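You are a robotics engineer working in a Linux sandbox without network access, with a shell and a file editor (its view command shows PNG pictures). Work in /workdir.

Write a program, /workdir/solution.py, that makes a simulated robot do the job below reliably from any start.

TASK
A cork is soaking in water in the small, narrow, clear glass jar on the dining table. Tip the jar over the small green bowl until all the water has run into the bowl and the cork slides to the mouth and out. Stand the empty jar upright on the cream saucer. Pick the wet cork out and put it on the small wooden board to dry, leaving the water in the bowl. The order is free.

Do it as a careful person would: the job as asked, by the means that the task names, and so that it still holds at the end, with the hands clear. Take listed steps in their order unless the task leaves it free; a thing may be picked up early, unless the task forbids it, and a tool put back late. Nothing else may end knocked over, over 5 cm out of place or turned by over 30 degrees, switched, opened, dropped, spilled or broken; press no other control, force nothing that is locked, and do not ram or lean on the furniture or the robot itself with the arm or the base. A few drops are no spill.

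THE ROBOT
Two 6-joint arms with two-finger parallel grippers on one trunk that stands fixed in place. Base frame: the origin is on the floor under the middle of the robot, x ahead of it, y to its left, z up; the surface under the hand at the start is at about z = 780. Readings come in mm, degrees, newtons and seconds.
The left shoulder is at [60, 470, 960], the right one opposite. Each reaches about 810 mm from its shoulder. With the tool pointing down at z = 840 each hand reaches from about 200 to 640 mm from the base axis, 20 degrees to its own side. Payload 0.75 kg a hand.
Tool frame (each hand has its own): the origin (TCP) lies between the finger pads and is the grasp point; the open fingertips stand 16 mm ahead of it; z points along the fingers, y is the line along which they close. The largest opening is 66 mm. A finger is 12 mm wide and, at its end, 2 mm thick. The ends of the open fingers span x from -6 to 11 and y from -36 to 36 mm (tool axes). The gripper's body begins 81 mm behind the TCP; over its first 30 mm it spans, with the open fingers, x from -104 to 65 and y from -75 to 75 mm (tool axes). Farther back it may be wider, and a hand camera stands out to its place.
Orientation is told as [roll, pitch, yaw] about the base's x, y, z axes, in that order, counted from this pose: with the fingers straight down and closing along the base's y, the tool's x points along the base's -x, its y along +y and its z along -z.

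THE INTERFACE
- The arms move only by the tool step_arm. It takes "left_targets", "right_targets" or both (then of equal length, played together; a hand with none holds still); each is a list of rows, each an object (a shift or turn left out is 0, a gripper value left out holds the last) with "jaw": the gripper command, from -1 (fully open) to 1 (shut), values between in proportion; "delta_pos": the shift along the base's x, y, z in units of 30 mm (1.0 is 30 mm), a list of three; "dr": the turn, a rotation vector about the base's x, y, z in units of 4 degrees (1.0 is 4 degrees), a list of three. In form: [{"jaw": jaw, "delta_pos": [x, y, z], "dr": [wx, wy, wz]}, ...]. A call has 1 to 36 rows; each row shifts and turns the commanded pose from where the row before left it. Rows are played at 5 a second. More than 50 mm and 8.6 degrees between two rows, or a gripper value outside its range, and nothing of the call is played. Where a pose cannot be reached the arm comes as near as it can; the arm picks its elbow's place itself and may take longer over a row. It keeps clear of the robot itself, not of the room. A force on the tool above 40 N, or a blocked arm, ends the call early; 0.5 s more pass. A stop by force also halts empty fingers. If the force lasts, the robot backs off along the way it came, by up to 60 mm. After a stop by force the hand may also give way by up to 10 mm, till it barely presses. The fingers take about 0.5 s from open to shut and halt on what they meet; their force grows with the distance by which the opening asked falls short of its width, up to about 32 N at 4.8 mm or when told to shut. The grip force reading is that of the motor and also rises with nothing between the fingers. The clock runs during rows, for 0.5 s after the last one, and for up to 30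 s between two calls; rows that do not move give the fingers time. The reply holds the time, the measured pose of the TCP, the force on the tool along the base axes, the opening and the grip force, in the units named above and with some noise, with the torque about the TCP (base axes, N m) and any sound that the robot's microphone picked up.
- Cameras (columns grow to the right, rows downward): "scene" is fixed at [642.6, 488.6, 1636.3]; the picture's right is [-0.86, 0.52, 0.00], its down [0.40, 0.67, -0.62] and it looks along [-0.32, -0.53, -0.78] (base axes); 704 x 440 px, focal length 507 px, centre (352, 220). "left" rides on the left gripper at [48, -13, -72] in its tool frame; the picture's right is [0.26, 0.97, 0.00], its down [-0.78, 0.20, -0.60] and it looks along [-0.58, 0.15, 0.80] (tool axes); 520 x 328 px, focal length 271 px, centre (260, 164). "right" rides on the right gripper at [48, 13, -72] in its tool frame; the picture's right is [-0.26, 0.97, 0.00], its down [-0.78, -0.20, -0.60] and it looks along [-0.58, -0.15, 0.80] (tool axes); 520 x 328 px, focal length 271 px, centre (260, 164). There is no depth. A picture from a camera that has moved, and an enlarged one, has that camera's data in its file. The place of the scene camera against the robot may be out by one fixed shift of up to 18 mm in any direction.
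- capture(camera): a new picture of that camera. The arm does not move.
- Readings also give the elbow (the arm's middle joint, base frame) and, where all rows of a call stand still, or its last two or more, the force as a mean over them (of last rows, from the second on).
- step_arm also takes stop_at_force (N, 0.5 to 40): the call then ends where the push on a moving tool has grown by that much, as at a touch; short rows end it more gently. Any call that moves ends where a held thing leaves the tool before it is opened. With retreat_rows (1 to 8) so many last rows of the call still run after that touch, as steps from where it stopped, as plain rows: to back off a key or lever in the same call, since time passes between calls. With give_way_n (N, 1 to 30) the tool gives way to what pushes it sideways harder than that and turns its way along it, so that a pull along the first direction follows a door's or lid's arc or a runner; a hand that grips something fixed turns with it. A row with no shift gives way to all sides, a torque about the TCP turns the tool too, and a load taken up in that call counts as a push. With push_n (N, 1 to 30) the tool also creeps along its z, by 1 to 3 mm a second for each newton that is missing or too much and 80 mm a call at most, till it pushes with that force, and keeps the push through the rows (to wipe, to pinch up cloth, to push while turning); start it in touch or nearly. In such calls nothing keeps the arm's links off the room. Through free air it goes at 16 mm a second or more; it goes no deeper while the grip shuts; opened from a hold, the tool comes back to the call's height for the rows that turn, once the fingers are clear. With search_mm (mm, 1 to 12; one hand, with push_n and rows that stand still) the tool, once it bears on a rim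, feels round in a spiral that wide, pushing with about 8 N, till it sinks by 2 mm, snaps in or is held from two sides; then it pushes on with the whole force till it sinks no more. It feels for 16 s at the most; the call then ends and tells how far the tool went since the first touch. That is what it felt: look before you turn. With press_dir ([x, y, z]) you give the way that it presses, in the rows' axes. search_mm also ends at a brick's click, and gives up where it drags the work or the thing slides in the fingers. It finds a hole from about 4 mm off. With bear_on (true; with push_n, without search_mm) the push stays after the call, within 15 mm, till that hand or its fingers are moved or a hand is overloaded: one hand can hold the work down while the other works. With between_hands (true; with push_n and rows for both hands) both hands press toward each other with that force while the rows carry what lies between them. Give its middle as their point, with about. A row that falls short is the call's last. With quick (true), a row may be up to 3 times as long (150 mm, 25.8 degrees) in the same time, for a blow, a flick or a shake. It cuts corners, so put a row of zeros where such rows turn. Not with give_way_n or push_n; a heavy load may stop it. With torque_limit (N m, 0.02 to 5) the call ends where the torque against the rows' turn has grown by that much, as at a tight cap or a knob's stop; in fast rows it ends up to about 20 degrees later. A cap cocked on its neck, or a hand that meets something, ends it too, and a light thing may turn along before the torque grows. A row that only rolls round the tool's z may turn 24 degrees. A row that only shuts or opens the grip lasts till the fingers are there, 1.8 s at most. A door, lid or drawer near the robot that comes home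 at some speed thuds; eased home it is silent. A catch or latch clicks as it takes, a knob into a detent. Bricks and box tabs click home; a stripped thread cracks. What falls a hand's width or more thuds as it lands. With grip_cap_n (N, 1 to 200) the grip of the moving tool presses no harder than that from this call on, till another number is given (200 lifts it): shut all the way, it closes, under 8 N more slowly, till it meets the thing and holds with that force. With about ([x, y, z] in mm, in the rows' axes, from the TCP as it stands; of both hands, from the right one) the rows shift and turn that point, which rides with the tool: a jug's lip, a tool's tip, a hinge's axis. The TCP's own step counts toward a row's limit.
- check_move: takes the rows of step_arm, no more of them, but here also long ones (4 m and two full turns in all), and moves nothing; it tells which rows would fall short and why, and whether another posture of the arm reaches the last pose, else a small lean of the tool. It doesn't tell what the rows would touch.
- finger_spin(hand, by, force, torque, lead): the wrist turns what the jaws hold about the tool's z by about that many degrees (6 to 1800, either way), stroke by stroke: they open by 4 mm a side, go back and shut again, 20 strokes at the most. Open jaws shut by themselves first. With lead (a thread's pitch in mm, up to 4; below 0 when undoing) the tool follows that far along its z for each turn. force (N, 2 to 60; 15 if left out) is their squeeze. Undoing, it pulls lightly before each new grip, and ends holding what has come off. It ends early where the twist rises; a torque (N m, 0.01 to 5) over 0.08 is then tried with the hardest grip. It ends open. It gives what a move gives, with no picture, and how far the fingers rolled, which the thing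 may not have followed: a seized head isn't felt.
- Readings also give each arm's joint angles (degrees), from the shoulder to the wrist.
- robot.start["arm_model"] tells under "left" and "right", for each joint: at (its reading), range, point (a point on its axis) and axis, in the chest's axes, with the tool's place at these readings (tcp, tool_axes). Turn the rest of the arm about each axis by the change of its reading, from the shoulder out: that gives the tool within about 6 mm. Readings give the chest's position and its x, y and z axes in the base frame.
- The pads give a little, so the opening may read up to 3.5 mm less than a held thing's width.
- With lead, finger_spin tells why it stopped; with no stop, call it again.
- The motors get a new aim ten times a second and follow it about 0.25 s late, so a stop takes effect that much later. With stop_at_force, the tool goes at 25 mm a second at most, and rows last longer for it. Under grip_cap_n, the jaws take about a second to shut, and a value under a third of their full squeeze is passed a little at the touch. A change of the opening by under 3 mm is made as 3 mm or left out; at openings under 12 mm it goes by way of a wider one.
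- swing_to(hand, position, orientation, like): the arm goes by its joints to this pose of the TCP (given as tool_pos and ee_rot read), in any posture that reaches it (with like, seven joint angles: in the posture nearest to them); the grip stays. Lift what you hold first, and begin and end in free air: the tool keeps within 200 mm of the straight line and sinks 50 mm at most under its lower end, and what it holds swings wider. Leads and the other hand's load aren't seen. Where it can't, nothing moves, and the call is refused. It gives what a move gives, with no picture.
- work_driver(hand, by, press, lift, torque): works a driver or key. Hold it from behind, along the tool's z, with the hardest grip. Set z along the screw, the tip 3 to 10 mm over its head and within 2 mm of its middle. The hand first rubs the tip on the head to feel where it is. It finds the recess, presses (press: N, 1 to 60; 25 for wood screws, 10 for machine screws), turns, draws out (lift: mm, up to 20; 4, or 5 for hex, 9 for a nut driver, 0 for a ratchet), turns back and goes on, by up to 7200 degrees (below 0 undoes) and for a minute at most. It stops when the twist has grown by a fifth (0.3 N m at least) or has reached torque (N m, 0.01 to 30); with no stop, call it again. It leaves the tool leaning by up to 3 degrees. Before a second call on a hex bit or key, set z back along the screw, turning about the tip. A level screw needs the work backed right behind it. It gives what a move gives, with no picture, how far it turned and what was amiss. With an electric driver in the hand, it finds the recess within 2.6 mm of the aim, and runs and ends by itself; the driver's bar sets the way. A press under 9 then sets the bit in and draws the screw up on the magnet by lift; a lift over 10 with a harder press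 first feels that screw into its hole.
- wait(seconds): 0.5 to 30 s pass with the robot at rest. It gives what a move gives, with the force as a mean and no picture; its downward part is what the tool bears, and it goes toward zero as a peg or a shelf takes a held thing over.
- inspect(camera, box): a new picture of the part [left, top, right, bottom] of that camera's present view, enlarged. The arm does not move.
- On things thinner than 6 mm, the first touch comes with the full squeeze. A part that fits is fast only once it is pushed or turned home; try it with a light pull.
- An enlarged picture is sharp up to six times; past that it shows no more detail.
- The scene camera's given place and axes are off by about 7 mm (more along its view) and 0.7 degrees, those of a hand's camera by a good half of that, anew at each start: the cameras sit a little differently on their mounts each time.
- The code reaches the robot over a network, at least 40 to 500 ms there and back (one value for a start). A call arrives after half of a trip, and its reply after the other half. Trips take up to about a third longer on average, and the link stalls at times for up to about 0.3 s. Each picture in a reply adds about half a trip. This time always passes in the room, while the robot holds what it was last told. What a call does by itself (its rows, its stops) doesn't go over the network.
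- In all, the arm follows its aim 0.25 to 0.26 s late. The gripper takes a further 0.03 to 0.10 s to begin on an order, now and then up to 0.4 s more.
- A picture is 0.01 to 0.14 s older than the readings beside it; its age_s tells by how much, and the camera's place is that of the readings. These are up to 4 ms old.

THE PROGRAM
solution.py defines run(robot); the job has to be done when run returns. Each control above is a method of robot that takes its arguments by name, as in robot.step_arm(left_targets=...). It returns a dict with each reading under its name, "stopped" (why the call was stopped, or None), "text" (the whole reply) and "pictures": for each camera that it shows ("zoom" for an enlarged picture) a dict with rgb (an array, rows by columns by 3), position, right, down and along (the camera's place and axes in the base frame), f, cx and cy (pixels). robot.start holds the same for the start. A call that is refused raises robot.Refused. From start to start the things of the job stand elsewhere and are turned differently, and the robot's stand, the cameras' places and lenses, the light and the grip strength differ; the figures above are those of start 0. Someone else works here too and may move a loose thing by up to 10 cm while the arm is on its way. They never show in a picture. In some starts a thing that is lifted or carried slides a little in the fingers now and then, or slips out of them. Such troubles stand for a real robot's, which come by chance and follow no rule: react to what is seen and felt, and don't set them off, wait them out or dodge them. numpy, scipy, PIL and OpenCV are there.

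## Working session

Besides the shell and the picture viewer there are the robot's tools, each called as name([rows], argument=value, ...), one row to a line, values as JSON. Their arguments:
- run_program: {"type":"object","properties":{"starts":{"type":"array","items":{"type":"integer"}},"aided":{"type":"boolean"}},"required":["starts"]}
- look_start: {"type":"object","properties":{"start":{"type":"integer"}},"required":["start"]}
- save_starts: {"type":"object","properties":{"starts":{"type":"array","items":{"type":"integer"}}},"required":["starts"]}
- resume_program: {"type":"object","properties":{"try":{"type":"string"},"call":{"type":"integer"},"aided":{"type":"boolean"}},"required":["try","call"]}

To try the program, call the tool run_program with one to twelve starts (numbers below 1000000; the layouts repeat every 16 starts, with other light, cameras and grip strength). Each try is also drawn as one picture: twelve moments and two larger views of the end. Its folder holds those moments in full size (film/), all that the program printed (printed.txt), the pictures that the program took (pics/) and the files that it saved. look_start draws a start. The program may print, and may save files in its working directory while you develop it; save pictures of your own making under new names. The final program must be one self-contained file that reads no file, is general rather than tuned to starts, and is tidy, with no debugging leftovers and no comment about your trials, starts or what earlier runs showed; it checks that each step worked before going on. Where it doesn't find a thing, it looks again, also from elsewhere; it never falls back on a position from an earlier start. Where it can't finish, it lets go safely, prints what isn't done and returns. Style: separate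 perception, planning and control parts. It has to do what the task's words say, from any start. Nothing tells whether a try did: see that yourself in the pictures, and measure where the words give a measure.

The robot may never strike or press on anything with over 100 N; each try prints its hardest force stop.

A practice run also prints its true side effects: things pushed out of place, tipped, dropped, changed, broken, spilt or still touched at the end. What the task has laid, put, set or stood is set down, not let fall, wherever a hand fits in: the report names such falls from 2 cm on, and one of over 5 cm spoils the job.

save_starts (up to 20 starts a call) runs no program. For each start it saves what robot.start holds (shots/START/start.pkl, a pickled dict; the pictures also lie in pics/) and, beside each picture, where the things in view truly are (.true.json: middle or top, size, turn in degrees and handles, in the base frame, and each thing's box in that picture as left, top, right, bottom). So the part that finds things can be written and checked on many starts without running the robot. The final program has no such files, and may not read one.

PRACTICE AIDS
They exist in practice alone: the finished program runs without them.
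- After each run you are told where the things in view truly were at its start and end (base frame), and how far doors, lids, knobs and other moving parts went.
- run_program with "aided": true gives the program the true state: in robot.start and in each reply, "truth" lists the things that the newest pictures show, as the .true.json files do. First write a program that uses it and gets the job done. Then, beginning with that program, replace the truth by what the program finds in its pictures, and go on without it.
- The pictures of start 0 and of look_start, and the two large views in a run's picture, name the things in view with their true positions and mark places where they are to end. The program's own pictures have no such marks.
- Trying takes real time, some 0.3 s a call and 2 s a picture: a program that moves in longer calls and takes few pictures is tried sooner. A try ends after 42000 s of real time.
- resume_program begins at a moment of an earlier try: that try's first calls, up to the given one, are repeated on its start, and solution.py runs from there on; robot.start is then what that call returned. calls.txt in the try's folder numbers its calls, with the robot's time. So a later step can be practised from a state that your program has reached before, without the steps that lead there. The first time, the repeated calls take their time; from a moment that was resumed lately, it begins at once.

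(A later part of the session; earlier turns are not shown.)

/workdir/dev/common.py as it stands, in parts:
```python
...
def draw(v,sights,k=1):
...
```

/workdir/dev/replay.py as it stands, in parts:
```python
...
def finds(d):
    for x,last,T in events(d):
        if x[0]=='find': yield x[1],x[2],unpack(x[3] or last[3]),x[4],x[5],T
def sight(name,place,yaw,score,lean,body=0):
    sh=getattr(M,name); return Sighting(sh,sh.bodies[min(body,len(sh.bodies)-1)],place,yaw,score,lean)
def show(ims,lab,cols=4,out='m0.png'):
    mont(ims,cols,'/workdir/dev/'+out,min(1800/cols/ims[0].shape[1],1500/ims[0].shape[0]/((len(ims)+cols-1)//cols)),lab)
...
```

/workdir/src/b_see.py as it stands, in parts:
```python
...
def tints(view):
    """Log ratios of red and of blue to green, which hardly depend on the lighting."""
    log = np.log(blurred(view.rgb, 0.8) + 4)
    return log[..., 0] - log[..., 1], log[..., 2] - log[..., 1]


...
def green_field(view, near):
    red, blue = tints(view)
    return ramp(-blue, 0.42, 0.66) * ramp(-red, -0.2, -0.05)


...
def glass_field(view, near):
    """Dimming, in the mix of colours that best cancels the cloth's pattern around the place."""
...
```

run_program(starts=[480,481,482,485,488,492], aided=true)

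```text
start 480: the program ran to its end; ended at 277 s after 159 calls; force stops 0; side effects: none; picture: runs/029_start480/film.png
truly, at the start (base frame, mm): glass jar middle [470.0, 70.0, 828.0], turned -90.0 degrees; bowl middle [402.0, -70.0, 811.0], turned -136.0 degrees; saucer middle [470.0, 230.0, 789.0], turned -90.0 degrees; wooden board middle [470.0, -280.0, 791.0], turned -90.0 degrees
truly, at the end (base frame, mm): glass jar middle [468.0, 235.0, 833.0], turned -76.0 degrees; bowl middle [402.0, -70.0, 811.0], turned -136.0 degrees; saucer middle [473.0, 231.0, 789.0], turned -92.0 degrees; cork middle [377.0, -57.0, 806.0], turned 16.0 degrees; wooden board middle [470.0, -280.0, 791.0], turned -90.0 degrees
#23 Trouble: the jar slid in the fingers.

start 481: the program ran to its end; ended at 136 s after 77 calls; force stops 0; side effects: glass jar is still touched; picture: runs/029_start481/film.png
truly, at the start (base frame, mm): glass jar middle [420.0, 120.0, 828.0], turned -90.0 degrees; bowl middle [418.0, -43.0, 812.0], turned -122.0 degrees; saucer middle [420.0, 280.0, 789.0], turned -90.0 degrees; cork middle [420.0, 120.0, 809.0], turned -83.0 degrees; wooden board middle [420.0, -230.0, 791.0], turned -90.0 degrees
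truly, at the end (base frame, mm): glass jar middle [423.0, 268.0, 834.0], turned -67.0 degrees; bowl middle [418.0, -43.0, 811.0], turned -122.0 degrees; saucer middle [421.0, 278.0, 789.0], turned -90.0 degrees; cork middle [429.0, -37.0, 797.0], turned -88.0 degrees; wooden board middle [420.0, -230.0, 791.0], turned -90.0 degrees; terracotta bowl middle [754.0, 26.0, 836.0], turned -90.0 degrees; table cloth middle [746.0, 32.0, 770.0], its own corners [[214.0, 118.0, 596.0], [683.0, -459.0, 557.0], [1331.0, -61.0, 645.0], [805.0, 563.0, 601.0]], 87% lying open; stale round loaf middle [753.0, 26.0, 814.0], turned -90.0 degrees; bread loaf middle [766.0, 29.0, 872.0]
#77 Traceback (most recent call last):
  File "solution.py", line 1244, in run
    try: _run(PX)
         ~~~~^^^^
  File "solution.py", line 1268, in gen
    arm.move(jar.place + (h + 60) * UP, axes); arm.descend(jar.place + h * UP, axes); arm.grip(jar, 52, 30); arm.rise(arm.position[2] + 50)
                                                                                      ~~~~~~~~^^^^^^^^^^^^^
  File "solution.py", line 906, in grip
    raise Trouble(f"the {self.side} hand missed its grip")
<run_path>.Trouble: the left hand missed its grip

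start 482: the program ran to its end; ended at 262 s after 151 calls; force stops 0; side effects: none; picture: runs/029_start482/film.png
truly, at the start (base frame, mm): glass jar middle [470.0, 120.0, 828.0], turned -90.0 degrees; bowl middle [434.0, -22.0, 812.0], turned -152.0 degrees; saucer middle [470.0, 280.0, 789.0], turned -90.0 degrees; wooden board middle [470.0, -230.0, 791.0], turned -90.0 degrees
truly, at the end (base frame, mm): glass jar middle [470.0, 282.0, 833.0], turned -72.0 degrees; bowl middle [434.0, -22.0, 811.0], turned -152.0 degrees; saucer middle [473.0, 275.0, 789.0], turned -90.0 degrees; cork middle [434.0, -33.0, 796.0], turned 92.0 degrees; wooden board middle [470.0, -230.0, 791.0], turned -90.0 degrees

start 485: the program ran to its end; ended at 115 s after 72 calls; force stops 0; side effects: none; picture: runs/029_start485/film.png
truly, at the start (base frame, mm): glass jar middle [420.0, 70.0, 828.0], turned -90.0 degrees; bowl middle [354.0, -65.0, 812.0], turned -61.0 degrees; saucer middle [420.0, 230.0, 789.0], turned -90.0 degrees; cork middle [420.0, 70.0, 814.0], turned -94.0 degrees; wooden board middle [420.0, -280.0, 791.0], turned -90.0 degrees
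truly, at the end (base frame, mm): glass jar middle [417.0, 232.0, 833.0], turned -76.0 degrees; bowl middle [354.0, -65.0, 811.0], turned -61.0 degrees; saucer middle [420.0, 230.0, 789.0], turned -90.0 degrees; cork middle [343.0, -71.0, 798.0], turned 86.0 degrees; wooden board middle [420.0, -280.0, 791.0], turned -90.0 degrees; terracotta bowl middle [754.0, -24.0, 836.0], turned -90.0 degrees; stale round loaf middle [753.0, -24.0, 814.0], turned -90.0 degrees; bread loaf middle [766.0, -21.0, 872.0]; table cloth middle [746.0, -18.0, 770.0], its own corners [[214.0, 68.0, 596.0], [683.0, -509.0, 557.0], [1331.0, -111.0, 645.0], [805.0, 513.0, 601.0]], 87% lying open
#72 Traceback (most recent call last):
  File "solution.py", line 1244, in run
    try: _run(PX)
         ~~~~^^^^
  File "solution.py", line 1266, in gen
    jar = left.approach(JAR_ON_SAUCER, scene[SAUCER].place, (105, 60))
  File "solution.py", line 987, in approach
    raise Trouble(f"the {shape.name} could not be kept in sight")
<run_path>.Trouble: the jar could not be kept in sight

start 488: the program ran to its end; ended at 259 s after 145 calls; force stops 0; side effects: none; picture: runs/029_start488/film.png
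truly, at the start (base frame, mm): glass jar middle [470.0, 70.0, 828.0], turned -90.0 degrees; bowl middle [555.0, -90.0, 812.0], turned -13.0 degrees; saucer middle [470.0, 230.0, 789.0], turned -90.0 degrees; wooden board middle [470.0, -280.0, 791.0], turned -90.0 degrees
truly, at the end (base frame, mm): glass jar middle [469.0, 230.0, 833.0], turned -78.0 degrees; bowl middle [555.0, -90.0, 811.0], turned -13.0 degrees; saucer middle [470.0, 229.0, 789.0], turned -90.0 degrees; cork middle [560.0, -106.0, 797.0], turned -62.0 degrees; wooden board middle [470.0, -280.0, 791.0], turned -90.0 degrees

start 492: the program ran to its end; ended at 157 s after 107 calls; force stops 0; side effects: none; picture: runs/029_start492/film.png
truly, at the start (base frame, mm): glass jar middle [470.0, 20.0, 828.0], turned -90.0 degrees; bowl middle [514.0, -120.0, 812.0], turned 63.0 degrees; saucer middle [470.0, 180.0, 789.0], turned -90.0 degrees; wooden board middle [470.0, -330.0, 791.0], turned -90.0 degrees
truly, at the end (base frame, mm): glass jar middle [567.0, -23.0, 828.0], turned 162.0 degrees; bowl middle [514.0, -120.0, 812.0], turned 63.0 degrees; saucer middle [470.0, 180.0, 789.0], turned -90.0 degrees; cork middle [567.0, -23.0, 809.0], turned -159.0 degrees; wooden board middle [470.0, -330.0, 791.0], turned -90.0 degrees; bread loaf middle [816.0, -71.0, 872.0]; terracotta bowl middle [804.0, -74.0, 836.0], turned -90.0 degrees; stale round loaf middle [803.0, -74.0, 814.0], turned -90.0 degrees; table cloth middle [796.0, -68.0, 770.0], its own corners [[264.0, 18.0, 596.0], [733.0, -559.0, 557.0], [1381.0, -161.0, 645.0], [855.0, 463.0, 601.0]], 87% lying open
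#23 Trouble: the jar could not be kept in sight.
#46 Trouble: the jar could not be kept in sight.
#70 Trouble: the left hand lost its hold.
#77 Trouble: the left arm cannot reach that far.
#82 Trouble: the left arm cannot reach that far.
#107 Traceback (most recent call last):
  File "solution.py", line 1244, in run
    try: _run(PX)
         ~~~~^^^^
  File "solution.py", line 1263, in gen
    right.clear(); attempt(left.empty_jar, 5); looks(0, 65); left.stand_jar()
                                                             ~~~~~~~~~~~~~~^^
  File "solution.py", line 1077, in stand_jar
    self.hold_jar()
    ~~~~~~~~~~~~~^^
  File "solution.py", line 1036, in hold_jar
    jar = self.approach(JAR_ON_SAUCER if on_saucer else JAR, near, (180, 105, 60))
  File "solution.py", line 979, in approach
    self.arm.move(*self.pose_over(seen.place, height))
    ~~~~~~~~~~~~~^^^^^^^^^^^^^^^^^^^^^^^^^^^^^^^^^^^^^
  File "solution.py", line 836, in move
    self.follow(straight(self.pose, (position, axes), speed))
    ~~~~~~~~~~~^^^^^^^^^^^^^^^^^^^^^^^^^^^^^^^^^^^^^^^^^^^^^^
  File "solution.py", line 1228, in follow
    try: return _follow(s, poses, in_free_air)
                ~~~~~~~^^^^^^^^^^^^^^^^^^^^^^^
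  File "solution.py", line 823, in follow
    raise Trouble(f"the {self.side} arm cannot reach that far")
<run_path>.Trouble: the left arm cannot reach that far
```

```bash
cd /workdir && ls runs | tail -8 && cat runs/029_start492/log.txt | cut -c1-230
```

```text
028_start1020
028_start1028
029_start480
029_start481
029_start482
029_start485
029_start488
029_start492
      true glass jar [470.0, 20.0, 828.0]
      true bowl [514.0, -120.0, 812.0]
      true saucer [470.0, 180.0, 789.0]
      true wooden board [470.0, -330.0, 791.0]
#0   find bowl 0.78 b0 [ 506.9 -149.3  781. ] yaw -1 lean [0. 0.] moved [ 206.9 -149.3    0. ] 0.50s
#0   find saucer 1.00 b0 [461.6 159.7 781.1] yaw -0 lean [0. 0.] moved [161.6 159.7   0.1] 0.21s
#0   find board 0.63 b0 [ 459.8 -361.5  781. ] yaw 90 lean [0. 0.] moved [ 159.8 -361.5    0. ] 0.96s
#0   find bread bowl 0.92 b0 [ 802.8 -105.9  781. ] yaw 3 lean [0. 0.] moved [295.9  43.4   0. ] 0.09s
#1 r t=5.1 n=9 [ 412.1 -395.2 1041. ] err [-1.2 -0.  -2.8] dq [-0.4  0.7 -0.2  0.8  0.9 -0.1] way -+-+-- F [-12.1, -1.8, -4.3] w 66.0
#3 l t=10.4 n=1 [ 477.9 -100.3  996. ] err [-1.4  0.5 -4.6] dq [ 0.1  0.3 -0.3  0.7 -0.9 -0.8] way --+-++ F [13.6, -25.3, 2.3] w 66.0
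      true cork [470.  20. 810.] tilt 34 yaw -85.0
#4   find bowl 0.79 b0 [ 510.4 -123.7  779.4] yaw 1 lean [ 0. -0.] moved [ 3.5 25.6 -1.6] 0.11s
#5 l t=14.2 n=5 [ 487.8   30.8 1026. ] err [ 0.4 -0.9 -0.7] dq [ 0.1  0.2 -0.1 -0.7  0.   0.7] way --+-++ F [13.4, -18.2, -0.6] w 66.0
#6   find jar 0.86 b0 [469.3  15.3 781.2] yaw 0 lean [ 0.4 -1.3] moved [-18.5 -15.5   0.2] 0.31s
#7 l t=16.8 n=3 [469.3  15.3 951.2] err [0.4 3.8 6.1] dq [-0.3 -1.1  0.7  0.2  0.3 -0.1] way +++-++ F [1.7, -2.6, 5.4] w 66.0
#8   find jar 0.54 b0 [473.9  19.9 779.5] yaw -1 lean [ 0.8 -2.2] moved [ 4.7  4.6 -1.6] 0.28s
#9 l t=19.1 n=2 [469.7  19.1 976. ] err [-0.9 -1.3 -6.5] dq [ 0.   0.5  0.3 -0.6  0.6  0.5] way +--+-- F [1.6, 1.1, -9.7] w 66.0
#10 l t=20.7 n=3 [ 469.3   15.3 1026. ] err [ 1.9  1.1 -0.7] dq [-0.3  0.   0.1  0.3  0.4 -0.2] way +--+-- F [0.6, 0.7, -9.5] w 66.0
#11   find jar 0.73 b0 [466.   12.1 773.7] yaw -33 lean [ 0.1 -1.3] moved [-3.3 -3.2 -7.3] 0.21s
#12 l t=23.1 n=3 [466.   12.1 943.7] err [ 1.1 -0.5  7.6] dq [ 0.1 -0.4 -0.6  0.6 -0.8 -0.7] way +++-++ F [1.0, -2.3, 5.1] w 66.0
#13   find jar 0.51 b0 [458.3  13.2 772.6] yaw 3 lean [-0.1 -0.3] moved [-7.7  1.1 -1.1] 0.29s
#14 l t=25.5 n=2 [467.1  11.6 976. ] err [-1.8 -1.8 -6.1] dq [ 0.3  0.6  0.1 -0.7 -0.   0.9] way +--+-- F [0.5, 0.9, -8.9] w 66.0
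#15 l t=27.1 n=3 [ 466.    12.1 1026. ] err [-1.   1.2  1.7] dq [ 0.1 -0.4  0.3 -0.2 -0.1  0.1] way ---+-- F [0.6, -0.6, -9.9] w 66.0
#16   find jar 0.71 b0 [464.2  13.1 773.1] yaw -1 lean [ 0.4 -1.1] moved [-1.8  1.  -7.9] 0.19s
#17 l t=29.6 n=4 [464.2  13.1 943.1] err [ 2.7 -1.8  2.1] dq [-0.   0.4 -1.1  1.  -0.5 -1. ] way -++-++ F [0.2, -1.8, 5.6] w 66.0
#18   find jar 0.43 b0 [469.4  19.4 776.5] yaw -0 lean [-1.9  0.7] moved [5.2 6.4 3.3] 0.26s
#19 l t=31.6 n=2 [466.9  11.3 976. ] err [ 0.2 -0.9 -4.3] dq [-0.2  0.3  0.2  0.1  0.9 -0.4] way ---+-- F [0.5, 0.0, -8.8] w 66.0
#20 l t=33.1 n=2 [ 464.2   13.1 1026. ] err [-1.   0.   0.2] dq [ 0.1 -0.  -0.1  0.2 -0.4  0.1] way +--+-- F [1.0, 0.1, -9.4] w 66.0
#21   find jar 0.74 b0 [465.8  11.4 769.5] yaw -15 lean [-0.2 -1.3] moved [  1.7  -1.7 -11.5] 0.19s
#22 l t=35.5 n=4 [465.8  11.4 939.5] err [ 0.3 -0.1  6.9] dq [ 0.1 -0.6 -0.2  0.2 -0.4 -0.3] way -++-++ F [1.0, -2.8, 6.3] w 66.0
#23   find jar 0.51 b0 [458.9  13.6 769.1] yaw 4 lean [0.1 0.1] moved [-7.   2.2 -0.4] 0.30s
Trouble: the jar could not be kept in sight.
#24 l t=39.5 n=5 [489.9 -90.5 996. ] err [ 3.1  0.9 -2.6] dq [-0.2  0.3 -0.  -0.5  0.4  0.6] way ++-+-- F [-15.1, 27.5, -2.9] w 66.0
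#25   find bowl 0.78 b0 [ 509.  -126.1  786.9] yaw 71 lean [-0.  0.] moved [-1.4 -2.4  5.9] 0.12s
#26 l t=43.0 n=5 [ 487.1   29.6 1026. ] err [-3.4 -1.  -3.7] dq [ 0.4  0.1  0.3  0.2 -0.4 -0. ] way --+-++ F [12.9, -18.8, 0.0] w 66.0
#27   find jar 0.94 b0 [471.   14.6 782.2] yaw 0 lean [-0.1 -1.8] moved [-16.1 -15.    1.2] 0.27s
#28 l t=45.3 n=3 [471.   14.6 952.2] err [1.4 0.8 6. ] dq [-0.2 -0.5 -0.2  0.4 -0.1 -0.7] way +++-++ F [1.6, -3.2, 6.6] w 66.0
#29   find jar 0.53 b0 [468.   21.7 783.5] yaw 1 lean [1.1 0.7] moved [-2.9  7.1  1.3] 0.21s
#30 l t=47.4 n=2 [472.4  15.4 976. ] err [-2.5 -1.6 -9.3] dq [ 0.1  0.5  0.8 -1.   1.2  0.9] way +--+-- F [0.0, 1.1, -8.8] w 66.0
#31 l t=49.0 n=3 [ 471.    14.6 1026. ] err [2.1 1.2 0.5] dq [-0.2  0.1 -0.2 -0.2 -0.1  0.2] way +--+-- F [0.5, 1.9, -9.7] w 66.0
#32   find jar 0.71 b0 [465.1  10.7 778.3] yaw -3 lean [ 0.1 -1.4] moved [-5.8 -3.9 -2.7] 0.28s
#33 l t=51.3 n=3 [465.1  10.7 948.3] err [-0.3  2.5  5.6] dq [ 0.2 -0.7  0.4 -1.2 -0.8  1.4] way +++-++ F [0.6, -2.9, 5.1] w 66.0
#34   find jar 0.43 b0 [462.5  15.2 774.9] yaw -13 lean [ 0.1 -0.9] moved [-2.7  4.6 -3.3] 0.26s
#35 l t=53.4 n=2 [464.8  13.2 976. ] err [-1.  -1.5 -2.9] dq [-0.   0.2  0.1  0.6  0.6 -0.8] way +--+-- F [2.5, -6.1, -7.4] w 66.0
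#36 l t=54.8 n=2 [ 465.1   10.7 1026. ] err [-0.8 -0.6 -1.2] dq [ 0.1  0.1 -0.1  0.4 -0.2 -0.3] way ---+-- F [0.6, -1.1, -9.5] w 66.0
#37   find jar 0.63 b0 [460.9   9.3 778.3] yaw 6 lean [-1.  -0.1] moved [-4.2 -1.4 -2.7] 0.32s
#38 l t=57.1 n=3 [460.9   9.3 948.3] err [3.5 0.3 5.8] dq [-0.2 -0.1 -0.7  0.4 -0.5 -0.4] way +++-++ F [1.0, -2.4, 6.4] w 66.0
#39   find jar 0.50 b0 [457.3  13.4 777.4] yaw 2 lean [ 0.5 -0.3] moved [-3.6  4.2 -0.9] 0.26s
#40 l t=59.2 n=2 [464.4   9.6 976. ] err [-1.4 -1.1 -6.4] dq [-0.   0.4  0.4 -0.2  0.8  0.1] way +--+-- F [0.2, 1.1, -9.7] w 66.0
#41 l t=60.8 n=3 [ 460.9    9.3 1026. ] err [-0.8  1.7  2.3] dq [-0.  -0.5  0.4 -0.1 -0.1  0.1] way +--+-- F [0.2, 0.0, -9.1] w 66.0
#42   find jar 0.60 b0 [457.1   9.  778.4] yaw -5 lean [-0.5  0.5] moved [-3.8 -0.3 -2.6] 0.30s
#43 l t=63.1 n=3 [457.1   9.  948.4] err [ 0.6 -0.5  5.1] dq [ 0.1 -0.2 -0.5  0.5 -0.6 -0.5] way +++-++ F [1.5, -1.2, 5.9] w 66.0
#44   find jar 0.60 b0 [474.4  23.1 779.7] yaw -4 lean [ 2.2 -2.6] moved [17.3 14.1  1.3] 0.22s
#45 l t=65.2 n=2 [474.4  23.1 904.7] err [-0.6 -1.7  1.3] dq [ 0.1 -0.  -0.3  1.1  0.1 -1.1] way -++-++ F [1.0, -1.0, 4.9] w 66.0
#46   find jar 0.55 b0 [472.4  22.4 782.7] yaw -5 lean [1.4 0. ] moved [-2.  -0.7  3. ] 0.33s
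Trouble: the jar could not be kept in sight.
#47 l t=67.6 n=3 [473.8  21.4 951. ] err [ 0.4  0.8 -7.2] dq [-0.2  0.5  0.4 -0.7  0.6  0.7] way ---+-- F [0.3, 0.0, -10.0] w 66.0
#48 l t=70.8 n=5 [488. -92. 996.] err [-0.3  1.9  3. ] dq [ 0.1 -0.5  0.5 -0.7 -0.1  0.8] way ++-+-- F [-14.7, 25.7, -3.5] w 66.0
#49   find bowl 0.78 b0 [ 509.8 -124.6  781.3] yaw 1 lean [ 0. -0.] moved [0.8 1.5 0.3] 0.13s
#50 l t=74.4 n=5 [ 487.5   30.4 1026. ] err [ 0.2 -3.  -4.4] dq [ 0.2  0.9 -0.9  0.4 -0.8 -0.5] way --+-++ F [13.5, -19.8, 0.2] w 66.0
#51   find jar 0.86 b0 [468.6  14.7 782. ] yaw -2 lean [-0.  -1.1] moved [-18.9 -15.7   1. ] 0.25s
#52 l t=76.7 n=3 [468.6  14.7 952. ] err [1.5 2.1 7.3] dq [-0.3 -0.8  0.3 -0.   0.3  0.2] way +++-++ F [-0.8, -1.4, 4.9] w 66.0
#53   find jar 0.54 b0 [472.5  22.  782. ] yaw 3 lean [ 1.5 -2. ] moved [3.9 7.3 0. ] 0.29s
#54 l t=78.8 n=2 [470.1  16.8 976. ] err [ 0.6 -1.9 -4.6] dq [-0.   0.7 -0.4  0.6  0.2 -0.8] way +--+-- F [0.1, 1.3, -9.1] w 66.0
#55 l t=80.2 n=2 [ 468.6   14.7 1026. ] err [ 1.9  2.7 -2.2] dq [-0.2 -0.1  0.7 -1.3  0.5  1.2] way +--+-- F [1.2, 0.4, -9.7] w 66.0
#56   find jar 0.66 b0 [459.1  12.3 782.7] yaw -6 lean [0.4 0.2] moved [-9.5 -2.3  1.7] 0.19s
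#57 l t=82.4 n=3 [459.1  12.3 952.7] err [ 0.1 -1.3  5.2] dq [ 0.2 -0.2 -0.5  0.3 -0.6 -0.1] way +++-++ F [2.1, -3.0, 6.9] w 66.0
#58   find jar 0.62 b0 [469.3  23.7 785.1] yaw -3 lean [ 2.2 -1. ] moved [10.2 11.4  2.5] 0.34s
#59 l t=84.6 n=2 [469.3  23.7 910.1] err [-2.2 -2.3 -0.2] dq [ 0.4  0.1  0.  -0.8 -0.1  0.7] way -++-++ F [2.2, -2.7, 4.4] w 66.0
#60   find jar 0.70 b0 [471.9  24.5 785.1] yaw -3 lean [ 2.2 -1.6] moved [ 2.6  0.8 -0.1] 0.27s
#61 l t=86.5 n=1 [471.9  24.5 906.9] err [-0.6  0.8  0.9] dq [ 0.  -0.2  0.4 -0.8 -0.   0.9] way -+--++ F [-7.4, 8.9, 5.3] w 66.0
#62 l t=88.9 n=7 [471.9  24.5 850.1] err [1.  2.  1.8] dq [-0.2 -0.3  0.1  1.2  0.1 -1.1] way -++-++ F [-2.5, 2.5, 4.7] w 66.0
#63 jaw 48.0 32.8 [472.7, 26.2, 851.0]
      true glass jar [470.  24. 850.] tilt 1 yaw -90.0
      true cork [469.  24. 831.] tilt 36 yaw -79.0
#64 l t=91.9 n=2 [472.7  26.2 881. ] err [-0.4  3.4 -7.9] dq [-0.3  0.4  0.1  2.3  0.3 -2.5] way ---++- F [-0.2, -0.2, -9.9] w 48.0
#65   find jar 0.07 b0 [482.2  27.  821.9] yaw -16 lean [ 1.2 -0.6] moved [ 8.9 -1.6  1.3] 0.05s
#65   find jar 0.28 b0 [466.3  25.3 817.4] yaw 4 lean [-0.4  2.8] moved [-7.  -3.3  0.9] 0.05s
#65   find jar 0.23 b0 [466.2  25.4 812. ] yaw 9 lean [-0.4  3. ] moved [-7.1 -3.3 -0.5] 0.08s
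#65   find jar 0.81 b0 [473.2  27.7 807.3] yaw -0 lean [ 1.4 -2.8] moved [-0.1 -0.9 -1.2] 0.08s
#65   find jar 0.56 b0 [473.   26.  804.5] yaw 9 lean [-0.  -2.7] moved [-0.3 -2.6 -0. ] 0.08s
#65   find jar 0.52 b0 [473.2  27.6 802. ] yaw 13 lean [ 1.2 -2.7] moved [-0.1 -1.   1.5] 0.08s
#65   find jar 0.31 b0 [469.8  25.2 797.3] yaw 0 lean [-0.4  0.2] moved [-3.5 -3.4  0.7] 0.08s
#65   find jar 0.49 b0 [473.2  27.9 793.2] yaw 4 lean [ 1.4 -2.4] moved [-0.2 -0.8  0.6] 0.07s
#65   find jar 0.46 b0 [472.9  24.4 790.1] yaw -9 lean [-0.5 -2.4] moved [-0.4 -4.3  1.6] 0.06s
#65   find jar 0.50 b0 [473.7  28.1 785.5] yaw 2 lean [ 0.8 -0.4] moved [ 0.4 -0.5  0.9] 0.06s
#65   find jar 0.47 b0 [472.7  24.9 779.5] yaw 6 lean [-0.1 -2.3] moved [-0.6 -3.7 -1. ] 0.06s
#65   find jar 0.46 b0 [472.8  27.9 775.9] yaw -1 lean [ 1.4 -1.7] moved [-0.5 -0.7 -0.7] 0.06s
#65   find jar 0.53 b0 [472.7  28.  772.2] yaw 1 lean [ 1.4 -1.6] moved [-0.6 -0.6 -0.3] 0.06s
      true glass jar [491.   0. 882.] tilt 1 yaw -96.0
      true cork [491.   0. 862.] tilt 35 yaw -85.0
#66 l t=94.9 n=3 [493.5   6.4 901. ] err [-0.  -0.3  4.5] dq [ 0.1 -0.4  0.2 -1.3 -0.1  1.1] way -+-++- F [-10.1, 11.8, 5.1] w 48.0
#67   find jar 0.41 b0 [493.6   2.1 854.1] yaw -24 lean [-0.3 -1.4] moved [-0.9 -3.2  1. ] 0.07s
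#67   find jar 0.51 b0 [493.9   2.5 848.9] yaw 8 lean [-0.1 -0.9] moved [-0.6 -2.8 -0.1] 0.06s
#67   find jar 0.47 b0 [496.9   0.3 847. ] yaw -19 lean [-1.2 -1.5] moved [ 2.4 -5.   2. ] 0.06s
#67   find jar 0.71 b0 [494.3   4.4 839.7] yaw -4 lean [ 2.2 -1.2] moved [-0.2 -0.9 -1.3] 0.05s
#67   find jar 0.52 b0 [496.7   3.5 837.1] yaw -8 lean [ 1.3 -2.5] moved [ 2.2 -1.7  0.1] 0.07s
#67   find jar 0.41 b0 [493.8   1.3 833.1] yaw 3 lean [ 0.1 -0.6] moved [-0.6 -3.9  0.1] 0.06s
#67   find jar 0.49 b0 [493.7   1.1 829.6] yaw 1 lean [-0.2 -0.5] moved [-0.7 -4.1  0.6] 0.06s
#67   find jar 0.52 b0 [493.6   0.7 824.4] yaw -2 lean [-0.2 -0.3] moved [-0.9 -4.5 -0.6] 0.06s
#67   find jar 0.43 b0 [496.8   0.4 820.9] yaw 0 lean [-0.9 -1.2] moved [ 2.4 -4.9 -0.1] 0.06s
#67   find jar 0.44 b0 [496.8  -0.3 819. ] yaw -4 lean [-1.3 -1.2] moved [ 2.4 -5.5  2. ] 0.06s
#67   find jar 0.45 b0 [493.4   0.9 813.1] yaw -7 lean [ 0.5 -0.5] moved [-1.1 -4.3  0.1] 0.06s
#67   find jar 0.46 b0 [493.3   0.8 811.4] yaw -0 lean [ 0.2 -0.1] moved [-1.1 -4.4  2.4] 0.06s
#67   find jar 0.44 b0 [496.6   0.4 807.3] yaw 10 lean [-0.5 -0.6] moved [ 2.2 -4.8  2.3] 0.06s
#67   find bowl 0.65 b0 [ 521.4 -135.5  784.8] yaw 2 lean [ 0. -0.] moved [ 11.6 -10.9   3.5] 0.11s
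      true glass jar [513.  -9. 877.] tilt 1 yaw -100.0
      true cork [513.  -8. 857.] tilt 36 yaw -90.0
#68 l t=98.0 n=2 [516.1  -3.6 901. ] err [0.3 0.8 0.2] dq [-0.  -0.1  0.   0.3 -0.2 -0.2] way -+-++- F [-11.2, 12.6, 4.9] w 48.0
   TEXT stopped in row 9 (left hand): the held thing left the tool; the commanded pose is now the measured one ['stopped in row 9 (left hand): the held thing left the tool; the commanded pose is now the measured one']
      true glass jar [567. -23. 828.] tilt 0 yaw 162.0
      true cork [567. -23. 809.] tilt 38 yaw -159.0
#69 jaw 0.0 25.6 [530.7, -37.6, 902.3]
#70 jaw 0.0 25.9 [531.4, -37.5, 903.0]
#70 l t=102.8 n=66 [ 528.8 -133.9  926.9] err [  2.6  96.4 -23.9] dq [ -7.2 -16.9  19.5  85.2   7.6  53.6] way +++--- F [4.9, -6.8, 1.6] w 0.0
Trouble: the left hand lost its hold.
#71 jaw 65.4 0.0 [530.2, -38.2, 902.0]
#72 l t=106.4 n=4 [530.2 -38.2 951. ] err [ 3.7 -6.  12.5] dq [ 0.   0.4 -2.3  1.1 -0.2 -1. ] way +--+-- F [-0.2, 1.3, -10.0] w 65.4
#73 l t=107.6 n=1 [533.9 -44.2 976. ] err [ 1.3 -0.8  2.1] dq [ 0.   0.1 -0.4 -0.5  0.1  0.5] way +--+-- F [-0.1, 0.7, -10.1] w 65.4
#74 l t=110.4 n=8 [ 531.4  -37.5 1026. ] err [0.  1.  9.2] dq [ 0.3 -0.1 -1.3 -1.  -1.6 -0.4] way ++-+-+ F [-16.5, 23.7, -5.5] w 65.4
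#75   find jar 0.74 b0 [563.4 -20.7 784.4] yaw 7 lean [ 2.1 -1.2] moved [32.  16.8  3.4] 0.31s
#76 l t=113.0 n=4 [561.1 -17.7 954.4] err [-2.5 -0.3 -0.8] dq [ 0.2 -0.3  0.4  0.3 -0.1  0. ] way -+---+ F [-8.3, 12.2, 1.4] w 65.4
#77   find jar 0.63 b0 [565.9 -19.8 784.4] yaw -3 lean [ 2.2 -0.6] moved [2.5 0.9 0. ] 0.27s
#77 l t=113.0 n=4 [565.9 -19.8 909.4] err [-7.3  1.8 44.2] dq [ -3.2 -23.7  37.8   3.5  26.6  -6.4] way -+---+ F None w 65.4
Trouble: the left arm cannot reach that far.
#78 l t=115.1 n=2 [556.2 -14.8 976. ] err [ 1.4  1.2 -9. ] dq [-0.2  0.8 -0.2  0.4 -0.1 -0.8] way ---+-- F [0.4, 0.5, -8.8] w 65.4
#79 l t=116.7 n=3 [ 531.4  -37.5 1026. ] err [3.  0.5 2. ] dq [-0.   0.5 -1.1 -0.8 -0.7  1.4] way +--++- F [-0.8, 0.1, -7.7] w 65.4
#80   find jar 0.79 b0 [563.2 -20.1 785.8] yaw -5 lean [ 2.2 -0.9] moved [31.8 17.4  4.8] 0.26s
#81 l t=119.0 n=3 [561.1 -17.4 955.8] err [-2.1 -3.5  8.8] dq [ 0.1 -0.4 -0.9  1.7 -0.3 -2.3] way -+---+ F [-17.1, 24.6, -2.3] w 65.4
#82   find jar 0.66 b0 [566.9 -20.1 784. ] yaw -2 lean [ 2.2 -1.3] moved [ 3.7  0.  -1.9] 0.32s
#82 l t=119.0 n=4 [566.9 -20.1 909. ] err [-7.9 -0.8 55.6] dq [ -3.2 -24.1  36.4   4.9  26.3  -8.9] way -+---+ F None w 65.4
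Trouble: the left arm cannot reach that far.
#83 l t=122.7 n=5 [516.1  -3.6 901. ] err [-13.3   9.6  -7.1] dq [ 0.1 -2.   4.7 -4.4  1.4  5.8] way --+-+- F [8.8, -15.6, -10.9] w 65.4
REC own 0 65 0
#85 r t=126.2 n=10 [ 351.6 -156.5  971. ] err [-1.5 -2.  -1.4] dq [-0.2 -0.4  0.9  0.4 -0.5 -0.1] way ++---- F [-8.7, -11.0, -2.1] w 66.0
REC side 0 65 0
#87 l t=129.6 n=7 [465.2 185.3 896.1] err [-13.1  10.8  -8.5] dq [ 0.2 -1.3  2.1  6.6  0.8 -5.7] way --+--+ F [10.7, -9.5, -8.3] w 65.4
REC saucer 0 65 0
#89 l t=132.1 n=5 [417.8 204.5 930.5] err [ 1.3  4.  -3.2] dq [-0.1  0.5 -0.4  2.5 -1.1 -1.6] way +-++-- F [10.7, -10.0, -6.7] w 65.4
#90 l t=133.5 n=2 [419.1 208.5 951. ] err [ 0.1 -1.4  0.6] dq [ 0.2  0.1 -0.3  0.4 -0.3 -0. ] way +--+-- F [1.1, -3.8, -7.8] w 65.4
#91 l t=135.0 n=2 [419.2 207.1 976. ] err [ 1.1  0.6 -0.1] dq [-0.1  0.   0.4 -2.1  0.3  2. ] way +--+-- F [1.0, -0.1, -10.2] w 65.4
#92 l t=139.2 n=10 [ 531.4  -37.5 1026. ] err [10.5  0.9 -6.8] dq [-0.3  2.  -1.9 -2.4 -0.1  1.9] way ++-+-- F [-16.0, 24.0, -5.2] w 65.4
#93   find jar 0.76 b0 [565.7 -20.6 784.6] yaw -5 lean [ 2.2 -1.6] moved [34.3 16.9  3.6] 0.31s
#94 l t=141.5 n=3 [565.7 -20.6 954.6] err [-3.7  1.2 -0.4] dq [ 0.2 -0.8  1.3 -0.1  0.  -0.2] way -++-++ F [2.2, -3.9, 6.5] w 65.4
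#95   find jar 0.54 b0 [565.7 -20.9 784.2] yaw 4 lean [ 1.6 -0.3] moved [ 0.  -0.3 -0.4] 0.21s
#96 l t=143.6 n=2 [562.  -19.4 976. ] err [ 2.1  0.4 -8.4] dq [-0.2  0.7  0.1 -0.2  0.5 -0.2] way ---+-- F [-0.5, 1.2, -9.3] w 65.4
#97 l t=145.2 n=3 [ 556.3   -8.8 1026. ] err [ 2.4 -1.2 -0.5] dq [-0.   0.8 -1.2 -0.1 -0.3  0. ] way ---+-- F [2.9, -3.0, -7.8] w 65.4
#98   find jar 0.65 b0 [560.9 -21.4 778.9] yaw -9 lean [ 2.2 -0.3] moved [-4.8 -0.9 -2.1] 0.34s
#99 l t=147.6 n=3 [554.5 -12.7 948.9] err [-2.3  0.5 10.1] dq [ 0.  -1.3  0.5  0.7 -0.1 -0.9] way ++---+ F [-13.2, 19.7, -0.1] w 65.4
#100   find jar 0.62 b0 [565.  -20.4 782.7] yaw -7 lean [2.1 0.2] moved [4.1 1.  3.8] 0.29s
#101 l t=149.7 n=2 [565.  -20.4 907.7] err [-2.6  1.6 -2.7] dq [ 0.2 -0.3  1.  -0.6 -0.1  1.4] way -++-+- F [2.7, -6.1, 4.8] w 65.4
#102   find jar 0.56 b0 [567.5 -19.  784.5] yaw 3 lean [ 2.  -0.3] moved [2.5 1.4 1.8] 0.36s
#103 l t=152.5 n=5 [562.4 -18.8 976. ] err [ 2.5 -2.4 -8. ] dq [-0.1  1.6 -1.6  0.5 -0.3 -0.7] way ---+-- F [-0.8, 1.6, -9.0] w 65.4
#104 l t=154.1 n=3 [ 555.9   -9.1 1026. ] err [ 1.7 -0.6  0.5] dq [-0.1  0.2 -0.1 -0.4  0.4  0.3] way ---+-- F [4.3, -6.2, -5.9] w 65.4
#105   find jar 0.69 b0 [570.2 -21.4 781.3] yaw -8 lean [ 2.3 -2.6] moved [ 5.3 -1.   0.3] 0.26s
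#106 l t=156.8 n=5 [544.9  15.8 951.3] err [-1.1  1.1  7.3] dq [ 0.  -0.6 -0.3  0.5 -0.7 -1.8] way ++---+ F [-15.7, 27.1, -3.2] w 65.4
#107   find jar 0.62 b0 [566.6 -18.5 782.4] yaw -8 lean [ 3.2 -0.9] moved [-3.6  2.9  1.1] 0.29s
#107 l t=156.8 n=3 [566.6 -18.5 907.4] err [-22.8  35.4  51.2] dq [ -0.1 -21.7  32.7  -3.4   6.8   8.3] way ++---+ F None w 65.4
Traceback (most recent call last):
  File "solution.py", line 1244, in run
    try: _run(PX)
         ~~~~^^^^
  File "solution.py", line 1263, in gen
    right.clear(); attempt(left.empty_jar, 5); looks(0, 65); left.stand_jar()
                                                             ~~~~~~~~~~~~~~^^
  File "solution.py", line 1077, in stand_jar
    self.hold_jar()
    ~~~~~~~~~~~~~^^
  File "solution.py", line 1036, in hold_jar
    jar = self.approach(JAR_ON_SAUCER if on_saucer else JAR, near, (180, 105, 60))
  File "solution.py", line 979, in approach
    self.arm.move(*self.pose_over(seen.place, height))
    ~~~~~~~~~~~~~^^^^^^^^^^^^^^^^^^^^^^^^^^^^^^^^^^^^^
  File "solution.py", line 836, in move
    self.follow(straight(self.pose, (position, axes), speed))
    ~~~~~~~~~~~^^^^^^^^^^^^^^^^^^^^^^^^^^^^^^^^^^^^^^^^^^^^^^
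  File "solution.py", line 1228, in follow
    try: return _follow(s, poses, in_free_air)
                ~~~~~~~^^^^^^^^^^^^^^^^^^^^^^^
  File "solution.py", line 823, in follow
    raise Trouble(f"the {self.side} arm cannot reach that far")
<run_path>.Trouble: the left arm cannot reach that far
```

View /workdir/runs/029_start492/film.png

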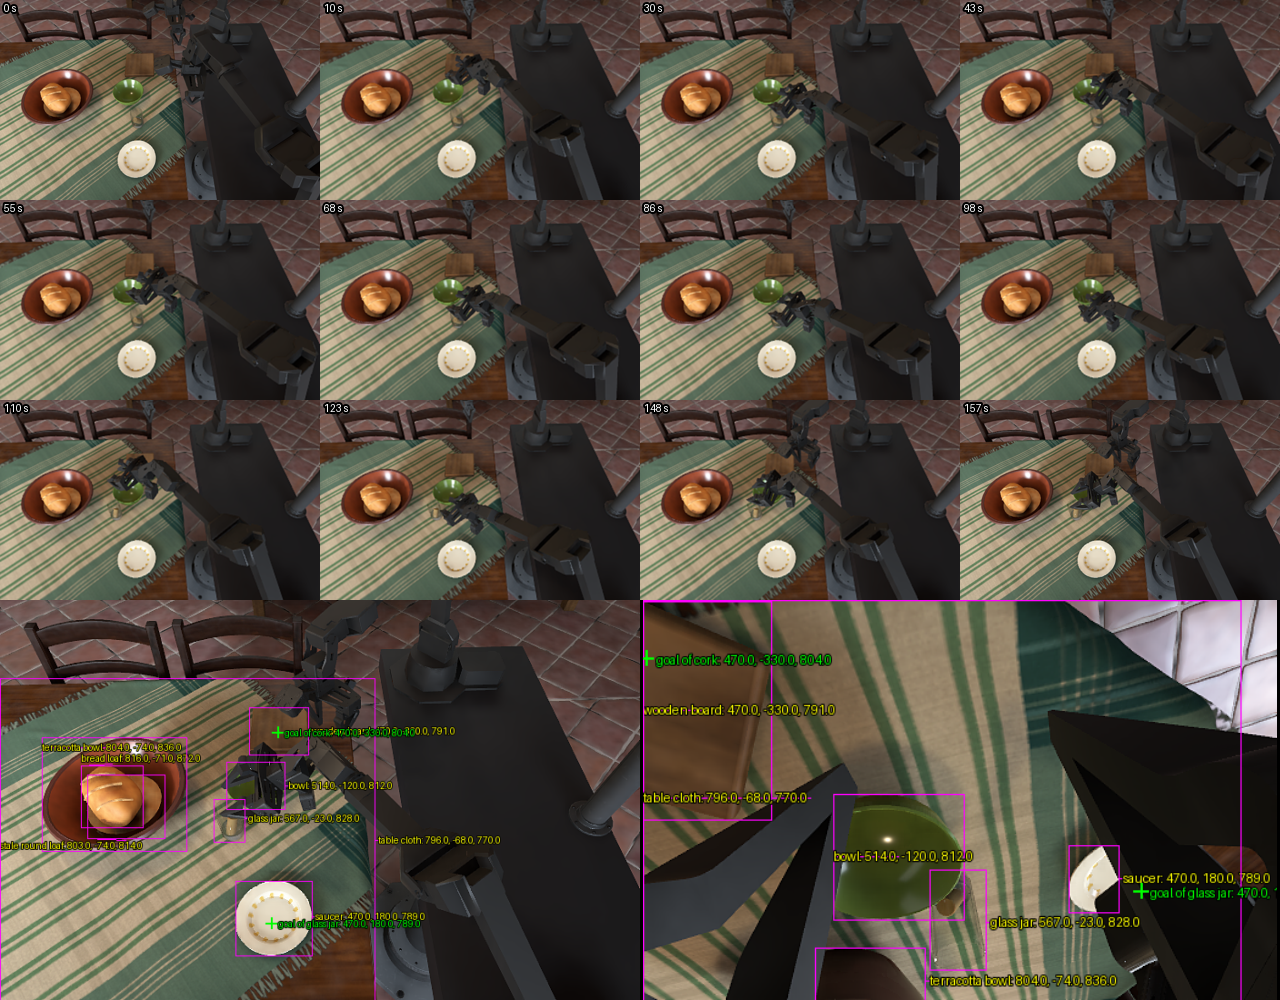

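```bash
cd /workdir/dev && cat replay.py common.py mock.py && sed -n 1,40p an_hold.py
```

```text
"""replay logged finds with the present perception code: replay.py filter[+] run..."""
from common import *
import S as M
def unpack(v):
    v=dict(v); h,w=v['rgb'].shape[:2]; v['rgb']=v['rgb'].astype(np.float32); v['free']=np.unpackbits(v['free'])[:h*w].reshape(h,w)>0; return View(**v)
def events(d):
    LOG=pickle.load(open(f'/workdir/runs/{d}/log.pkl','rb')); T={t['name']:t for t in LOG[0][1].get('truth',[])}; last=None
    for x in LOG:
        if x[0]=='call':
            for t in x[4].get('truth',[]): T[t['name']]=t
        if x[0]=='view': last=x
        yield x,last,dict(T)
def finds(d):
    for x,last,T in events(d):
        if x[0]=='find': yield x[1],x[2],unpack(x[3] or last[3]),x[4],x[5],T
def sight(name,place,yaw,score,lean,body=0):
    sh=getattr(M,name); return Sighting(sh,sh.bodies[min(body,len(sh.bodies)-1)],place,yaw,score,lean)
def show(ims,lab,cols=4,out='m0.png'):
    mont(ims,cols,'/workdir/dev/'+out,min(1800/cols/ims[0].shape[1],1500/ims[0].shape[0]/((len(ims)+cols-1)//cols)),lab)
if __name__=='__main__':
    ims=[];lab=[]; redo=sys.argv[1].endswith('+'); want=sys.argv[1].strip('+').split(',')
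    for d in sys.argv[2:]:
        for n,name,v,(near,radius,a,k),(place,yaw,score,lean,*rest),T in finds(d):
            if name not in want or v.pivot is None: continue
            s=sight(name,place,yaw,score,lean,*rest)
            if redo: s=find(v,s.shape,near,radius); print(d,n,name,'%.2f -> %.2f'%(score,s.score),s.place-place,s.lean)
            ims.append(draw(v,[s])); lab.append(f'{d} #{n}')
    show(ims,lab)
import sys,pickle,json,time,glob,os; sys.path.insert(0,'/workdir/dev')
import gt
from mont import mont
import types
S=types.ModuleType('S'); sys.modules['S']=S
exec(compile(''.join(open(f).read() for f in sorted(glob.glob('/workdir/src/*.py'))),'S.py','exec'),S.__dict__)
from S import *
np.set_printoptions(suppress=True,linewidth=220,precision=1)
NAMES={'jar':'glass jar','bowl':'bowl','saucer':'saucer','board':'wooden board','cork':'cork'}
def hand_view(pic,start,side,opening=66,shift=None):
    v0=View.of(start['pictures'][side]); A0=gt.rot_of(start[side+'_ee_rot']); v=View.of(pic)
    M=v.axes.T@v0.axes; axes=M@A0; v.pivot=v.position+M@(start[side+'_tool_pos']-v0.position); sc=None
    if shift is None: shift,sc=mount_shift(v,axes,opening)
    v.position=v.position+axes@shift; v.free=without_fingers(v,axes,opening)
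    return v,axes,shift,sc
def draw(v,sights,k=1):
    im=np.clip(v.rgb,0,255).astype(np.uint8); im[~v.free]=im[~v.free]//2+np.array([0,0,60],np.uint8)
    if k!=1: im=cv2.resize(im,None,fx=k,fy=k,interpolation=cv2.INTER_CUBIC)
    for s in sights:
        l=v.leaned(s.lean); u=(l.project(outline(l,s.points(),40)[0])+.5)*k-.5
        for p in u: cv2.circle(im,tuple(np.clip(p*8,-1e5,1e5).astype(int)),6,(255,0,255) if s.score>=s.shape.least_score else (0,255,255),-1,cv2.LINE_AA,3)
        cv2.putText(im,'%s %.2f'%(s.shape.name,s.score),tuple(np.clip(u.min(0),10,1500).astype(int)),0,.4,(255,255,255))
    return im
"""kinematic mock: friction joints, perception replaced by truth"""
from common import *
import S as M
class Mock:
    class Refused(Exception): pass
    def __init__(s,n):
        s.start=pickle.load(open(f'/workdir/shots/{n}/start.pkl','rb')); TT=json.load(open(f'/workdir/shots/{n}/pics/000_scene.true.json'))['things']
        T={t['name']:at_height(t['centre'],781) for t in TT}; s.T={k:T[v] for k,v in NAMES.items() if v in T}; s.T['cork']=s.T['bowl']+[12,22,5]; s.T['bread bowl']=s.T['jar']+[334,-94,0]; s.yaw=37.*n
        s.k={a:Kinematics(s.start,a) for a in('left','right')}; s.aim={a:(np.array(s.start[a+'_tool_pos']),gt.rot_of(s.start[a+'_ee_rot'])) for a in s.k}
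        s.q={a:s.k[a].joints(*s.aim[a],1) for a in s.k}; s.w={a:65.9 for a in s.k}; s.clock=0; s.calls=0; s.pics=0; s.floor={'left':-1e9,'right':-1e9}; s.poured=0; s.shares=[.5,0.]
    def reply(s):
        r={'stopped':None,'text':'','clock':s.clock}
        for a in s.k:
            p,R=s.k[a].pose(s.q[a]); fl=s.floor_at(a,p); push=5+max(0,fl-p[2]); p[2]=max(p[2],fl)
            r[a+'_tool_pos']=p; r[a+'_ee_rot']=Rotation.from_matrix(R@FINGERS_DOWN).as_euler('xyz',degrees=True); r[a+'_gripper_width']=s.w[a]; r[a+'_joint angles']=np.insert(s.q[a],2,0); r[a+'_grip_force']=0; r[a+'_wrist_force']=[0,0,push]
        return r
    def floor_at(s,a,p):
        if a=='left': return (851 if apart(p,s.T['saucer'])<40 else 846) if s.w[a]<50 else 0
        return 820 if apart(p,s.T['board'])<70 else 803
    def step_arm(s,left_targets=None,right_targets=None,**k):
        a='left' if left_targets else 'right'; rows=left_targets or right_targets; assert 1<=len(rows)<=36; json.dumps(rows); s.calls+=1
        for r in rows:
            d=np.array(r.get('delta_pos',[0,0,0]))*30.; w=np.array(r.get('dr',[0,0,0]))*4.; assert np.linalg.norm(d)<=50 and np.linalg.norm(w)<=8.6 and -1<=r['jaw']<=1
            s.aim[a]=(s.aim[a][0]+d,turn_by(w)@s.aim[a][1]); qc=s.k[a].joints(*s.aim[a],np.sign(s.q[a][4]))+[0,1.3,.4,0,0,0]; h=np.array([.1,1.1,.4,.1,.1,.1]); s.q[a]=np.clip(s.q[a],qc-h,qc+h)
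            s.w[a]=(1-r['jaw'])*33 if r['jaw']<1 else 47 if a=='left' else 21; s.clock+=.2
        s.clock+=.7; return s.reply()
    def swing_to(s,hand,position,orientation,like):
        json.dumps([position,orientation,like]); s.aim[hand]=(np.array(position),gt.rot_of(orientation)); s.q[hand]=s.k[hand].joints(*s.aim[hand],np.sign(like[5]))+[0,1,0,0,0,0]; s.clock+=3.4; s.calls+=1; return s.reply()
    def wait(s,seconds): s.clock+=seconds; return s.reply()
    def capture(s,camera): s.pics+=1; s.clock+=.15; return {'pictures':{camera:s.start['pictures'][camera]},'text':'','stopped':None}
def fake(view,shape,near,radius,*a,**k):
    p=R.T[shape.name]
    if shape.name=='cork' and apart(near,R.T['board'])<80: p=R.T['board']+20*UP
    if shape.name=='jar' and apart(near,R.T['saucer'])<20: p=R.T['saucer']+5*UP
    return Sighting(shape,shape.bodies[0],p+np.random.randn(3)*1,R.yaw,.9 if apart(p,near)<=radius else .1,np.zeros(2))
M.find=fake; SL=[25.0]*0; M.held_jar_slide=lambda v:SL.pop() if SL else 0.; M.share=lambda v,f,p:0.; M.mount_shift=lambda *a:np.zeros(3)
if len(sys.argv)>1:
    exec(open('/workdir/dev/z_log.py').read().replace("pickle.dump(LOG, open('log.pkl', 'wb')); open('log.txt', 'w').write","_print"),M.__dict__)
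for n in ([int(sys.argv[1])] if len(sys.argv)>1 else range(16)):
    R=Mock(n); M.print=M.print if len(sys.argv)>1 else lambda *a:None if a[0].startswith('Done') else print(*a); M.run(R); print(n,'clock %.0f calls %d pics %d'%(R.clock,R.calls,R.pics))
from replay import *
for d in sorted(os.listdir('../runs')):
    if int(d[:3])<10 or not os.path.exists(f'../runs/{d}/log.pkl'): continue
    out=[]; t0=None; held=False; tl=[]
    for x,lv,T in events(d):
        if x[0]!='call' or 'left_tool_pos' not in x[4] or 'glass jar' not in T: continue
        r=x[4]; w=r['left_gripper_width']; p=np.array(r['left_tool_pos']); A=gt.rot_of(r['left_ee_rot']); J=T['glass jar']
        if 40<w<53:
            if not held: held=True; t0=r['clock']; d0=p[2]-J['centre'][2]; out.append('| grip w%.1f h%.0f:'%(w,d0+47.5)); last=None
            up=A@JAR_IN_HAND[2]
            if up[2]>.995 and any(t['name']=='glass jar' for t in r.get('truth',[])):
                now=(p[2]-J['centre'][2]-d0,J['tilt'])
                if last is None or abs(now[0]-last[0])>4 or abs(now[1]-last[1])>2.5: out.append('t%.0f s%.0f tilt%d'%(r['clock']-t0,*now)); last=now
        elif held:
            held=False; out.append('LOST t%.0f'%(r['clock']-t0) if w<20 else 'open')
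    print(d,*out)
```

```bash
cd /workdir/dev && cat > t_492.py <<'E'
from replay import *
ims=[];lab=[];seen=set()
for n,name,v,(near,radius,a,k),(place,yaw,score,lean,*rest),T in finds('029_start492'):
    if name=='JAR' and n in (6,8,13,46,60,65,67) and n not in seen:
        seen.add(n); s=sight(name,place,yaw,score,lean,*rest)
        vv=replace(v, free=v.free & (tints(v)[0] < 0.4) & (green_field(v, near) < 0.5))
        f=glass_field(vv,near); g=np.clip(128+(f-np.median(f))*40,0,255).astype(np.uint8)
        ims+= [draw(vv,[s]),np.dstack([g]*3)]; lab+=[f'#{n}','']
show(ims[:12],lab[:12],4)
E
python t_492.py
```

```text
(no output)
```

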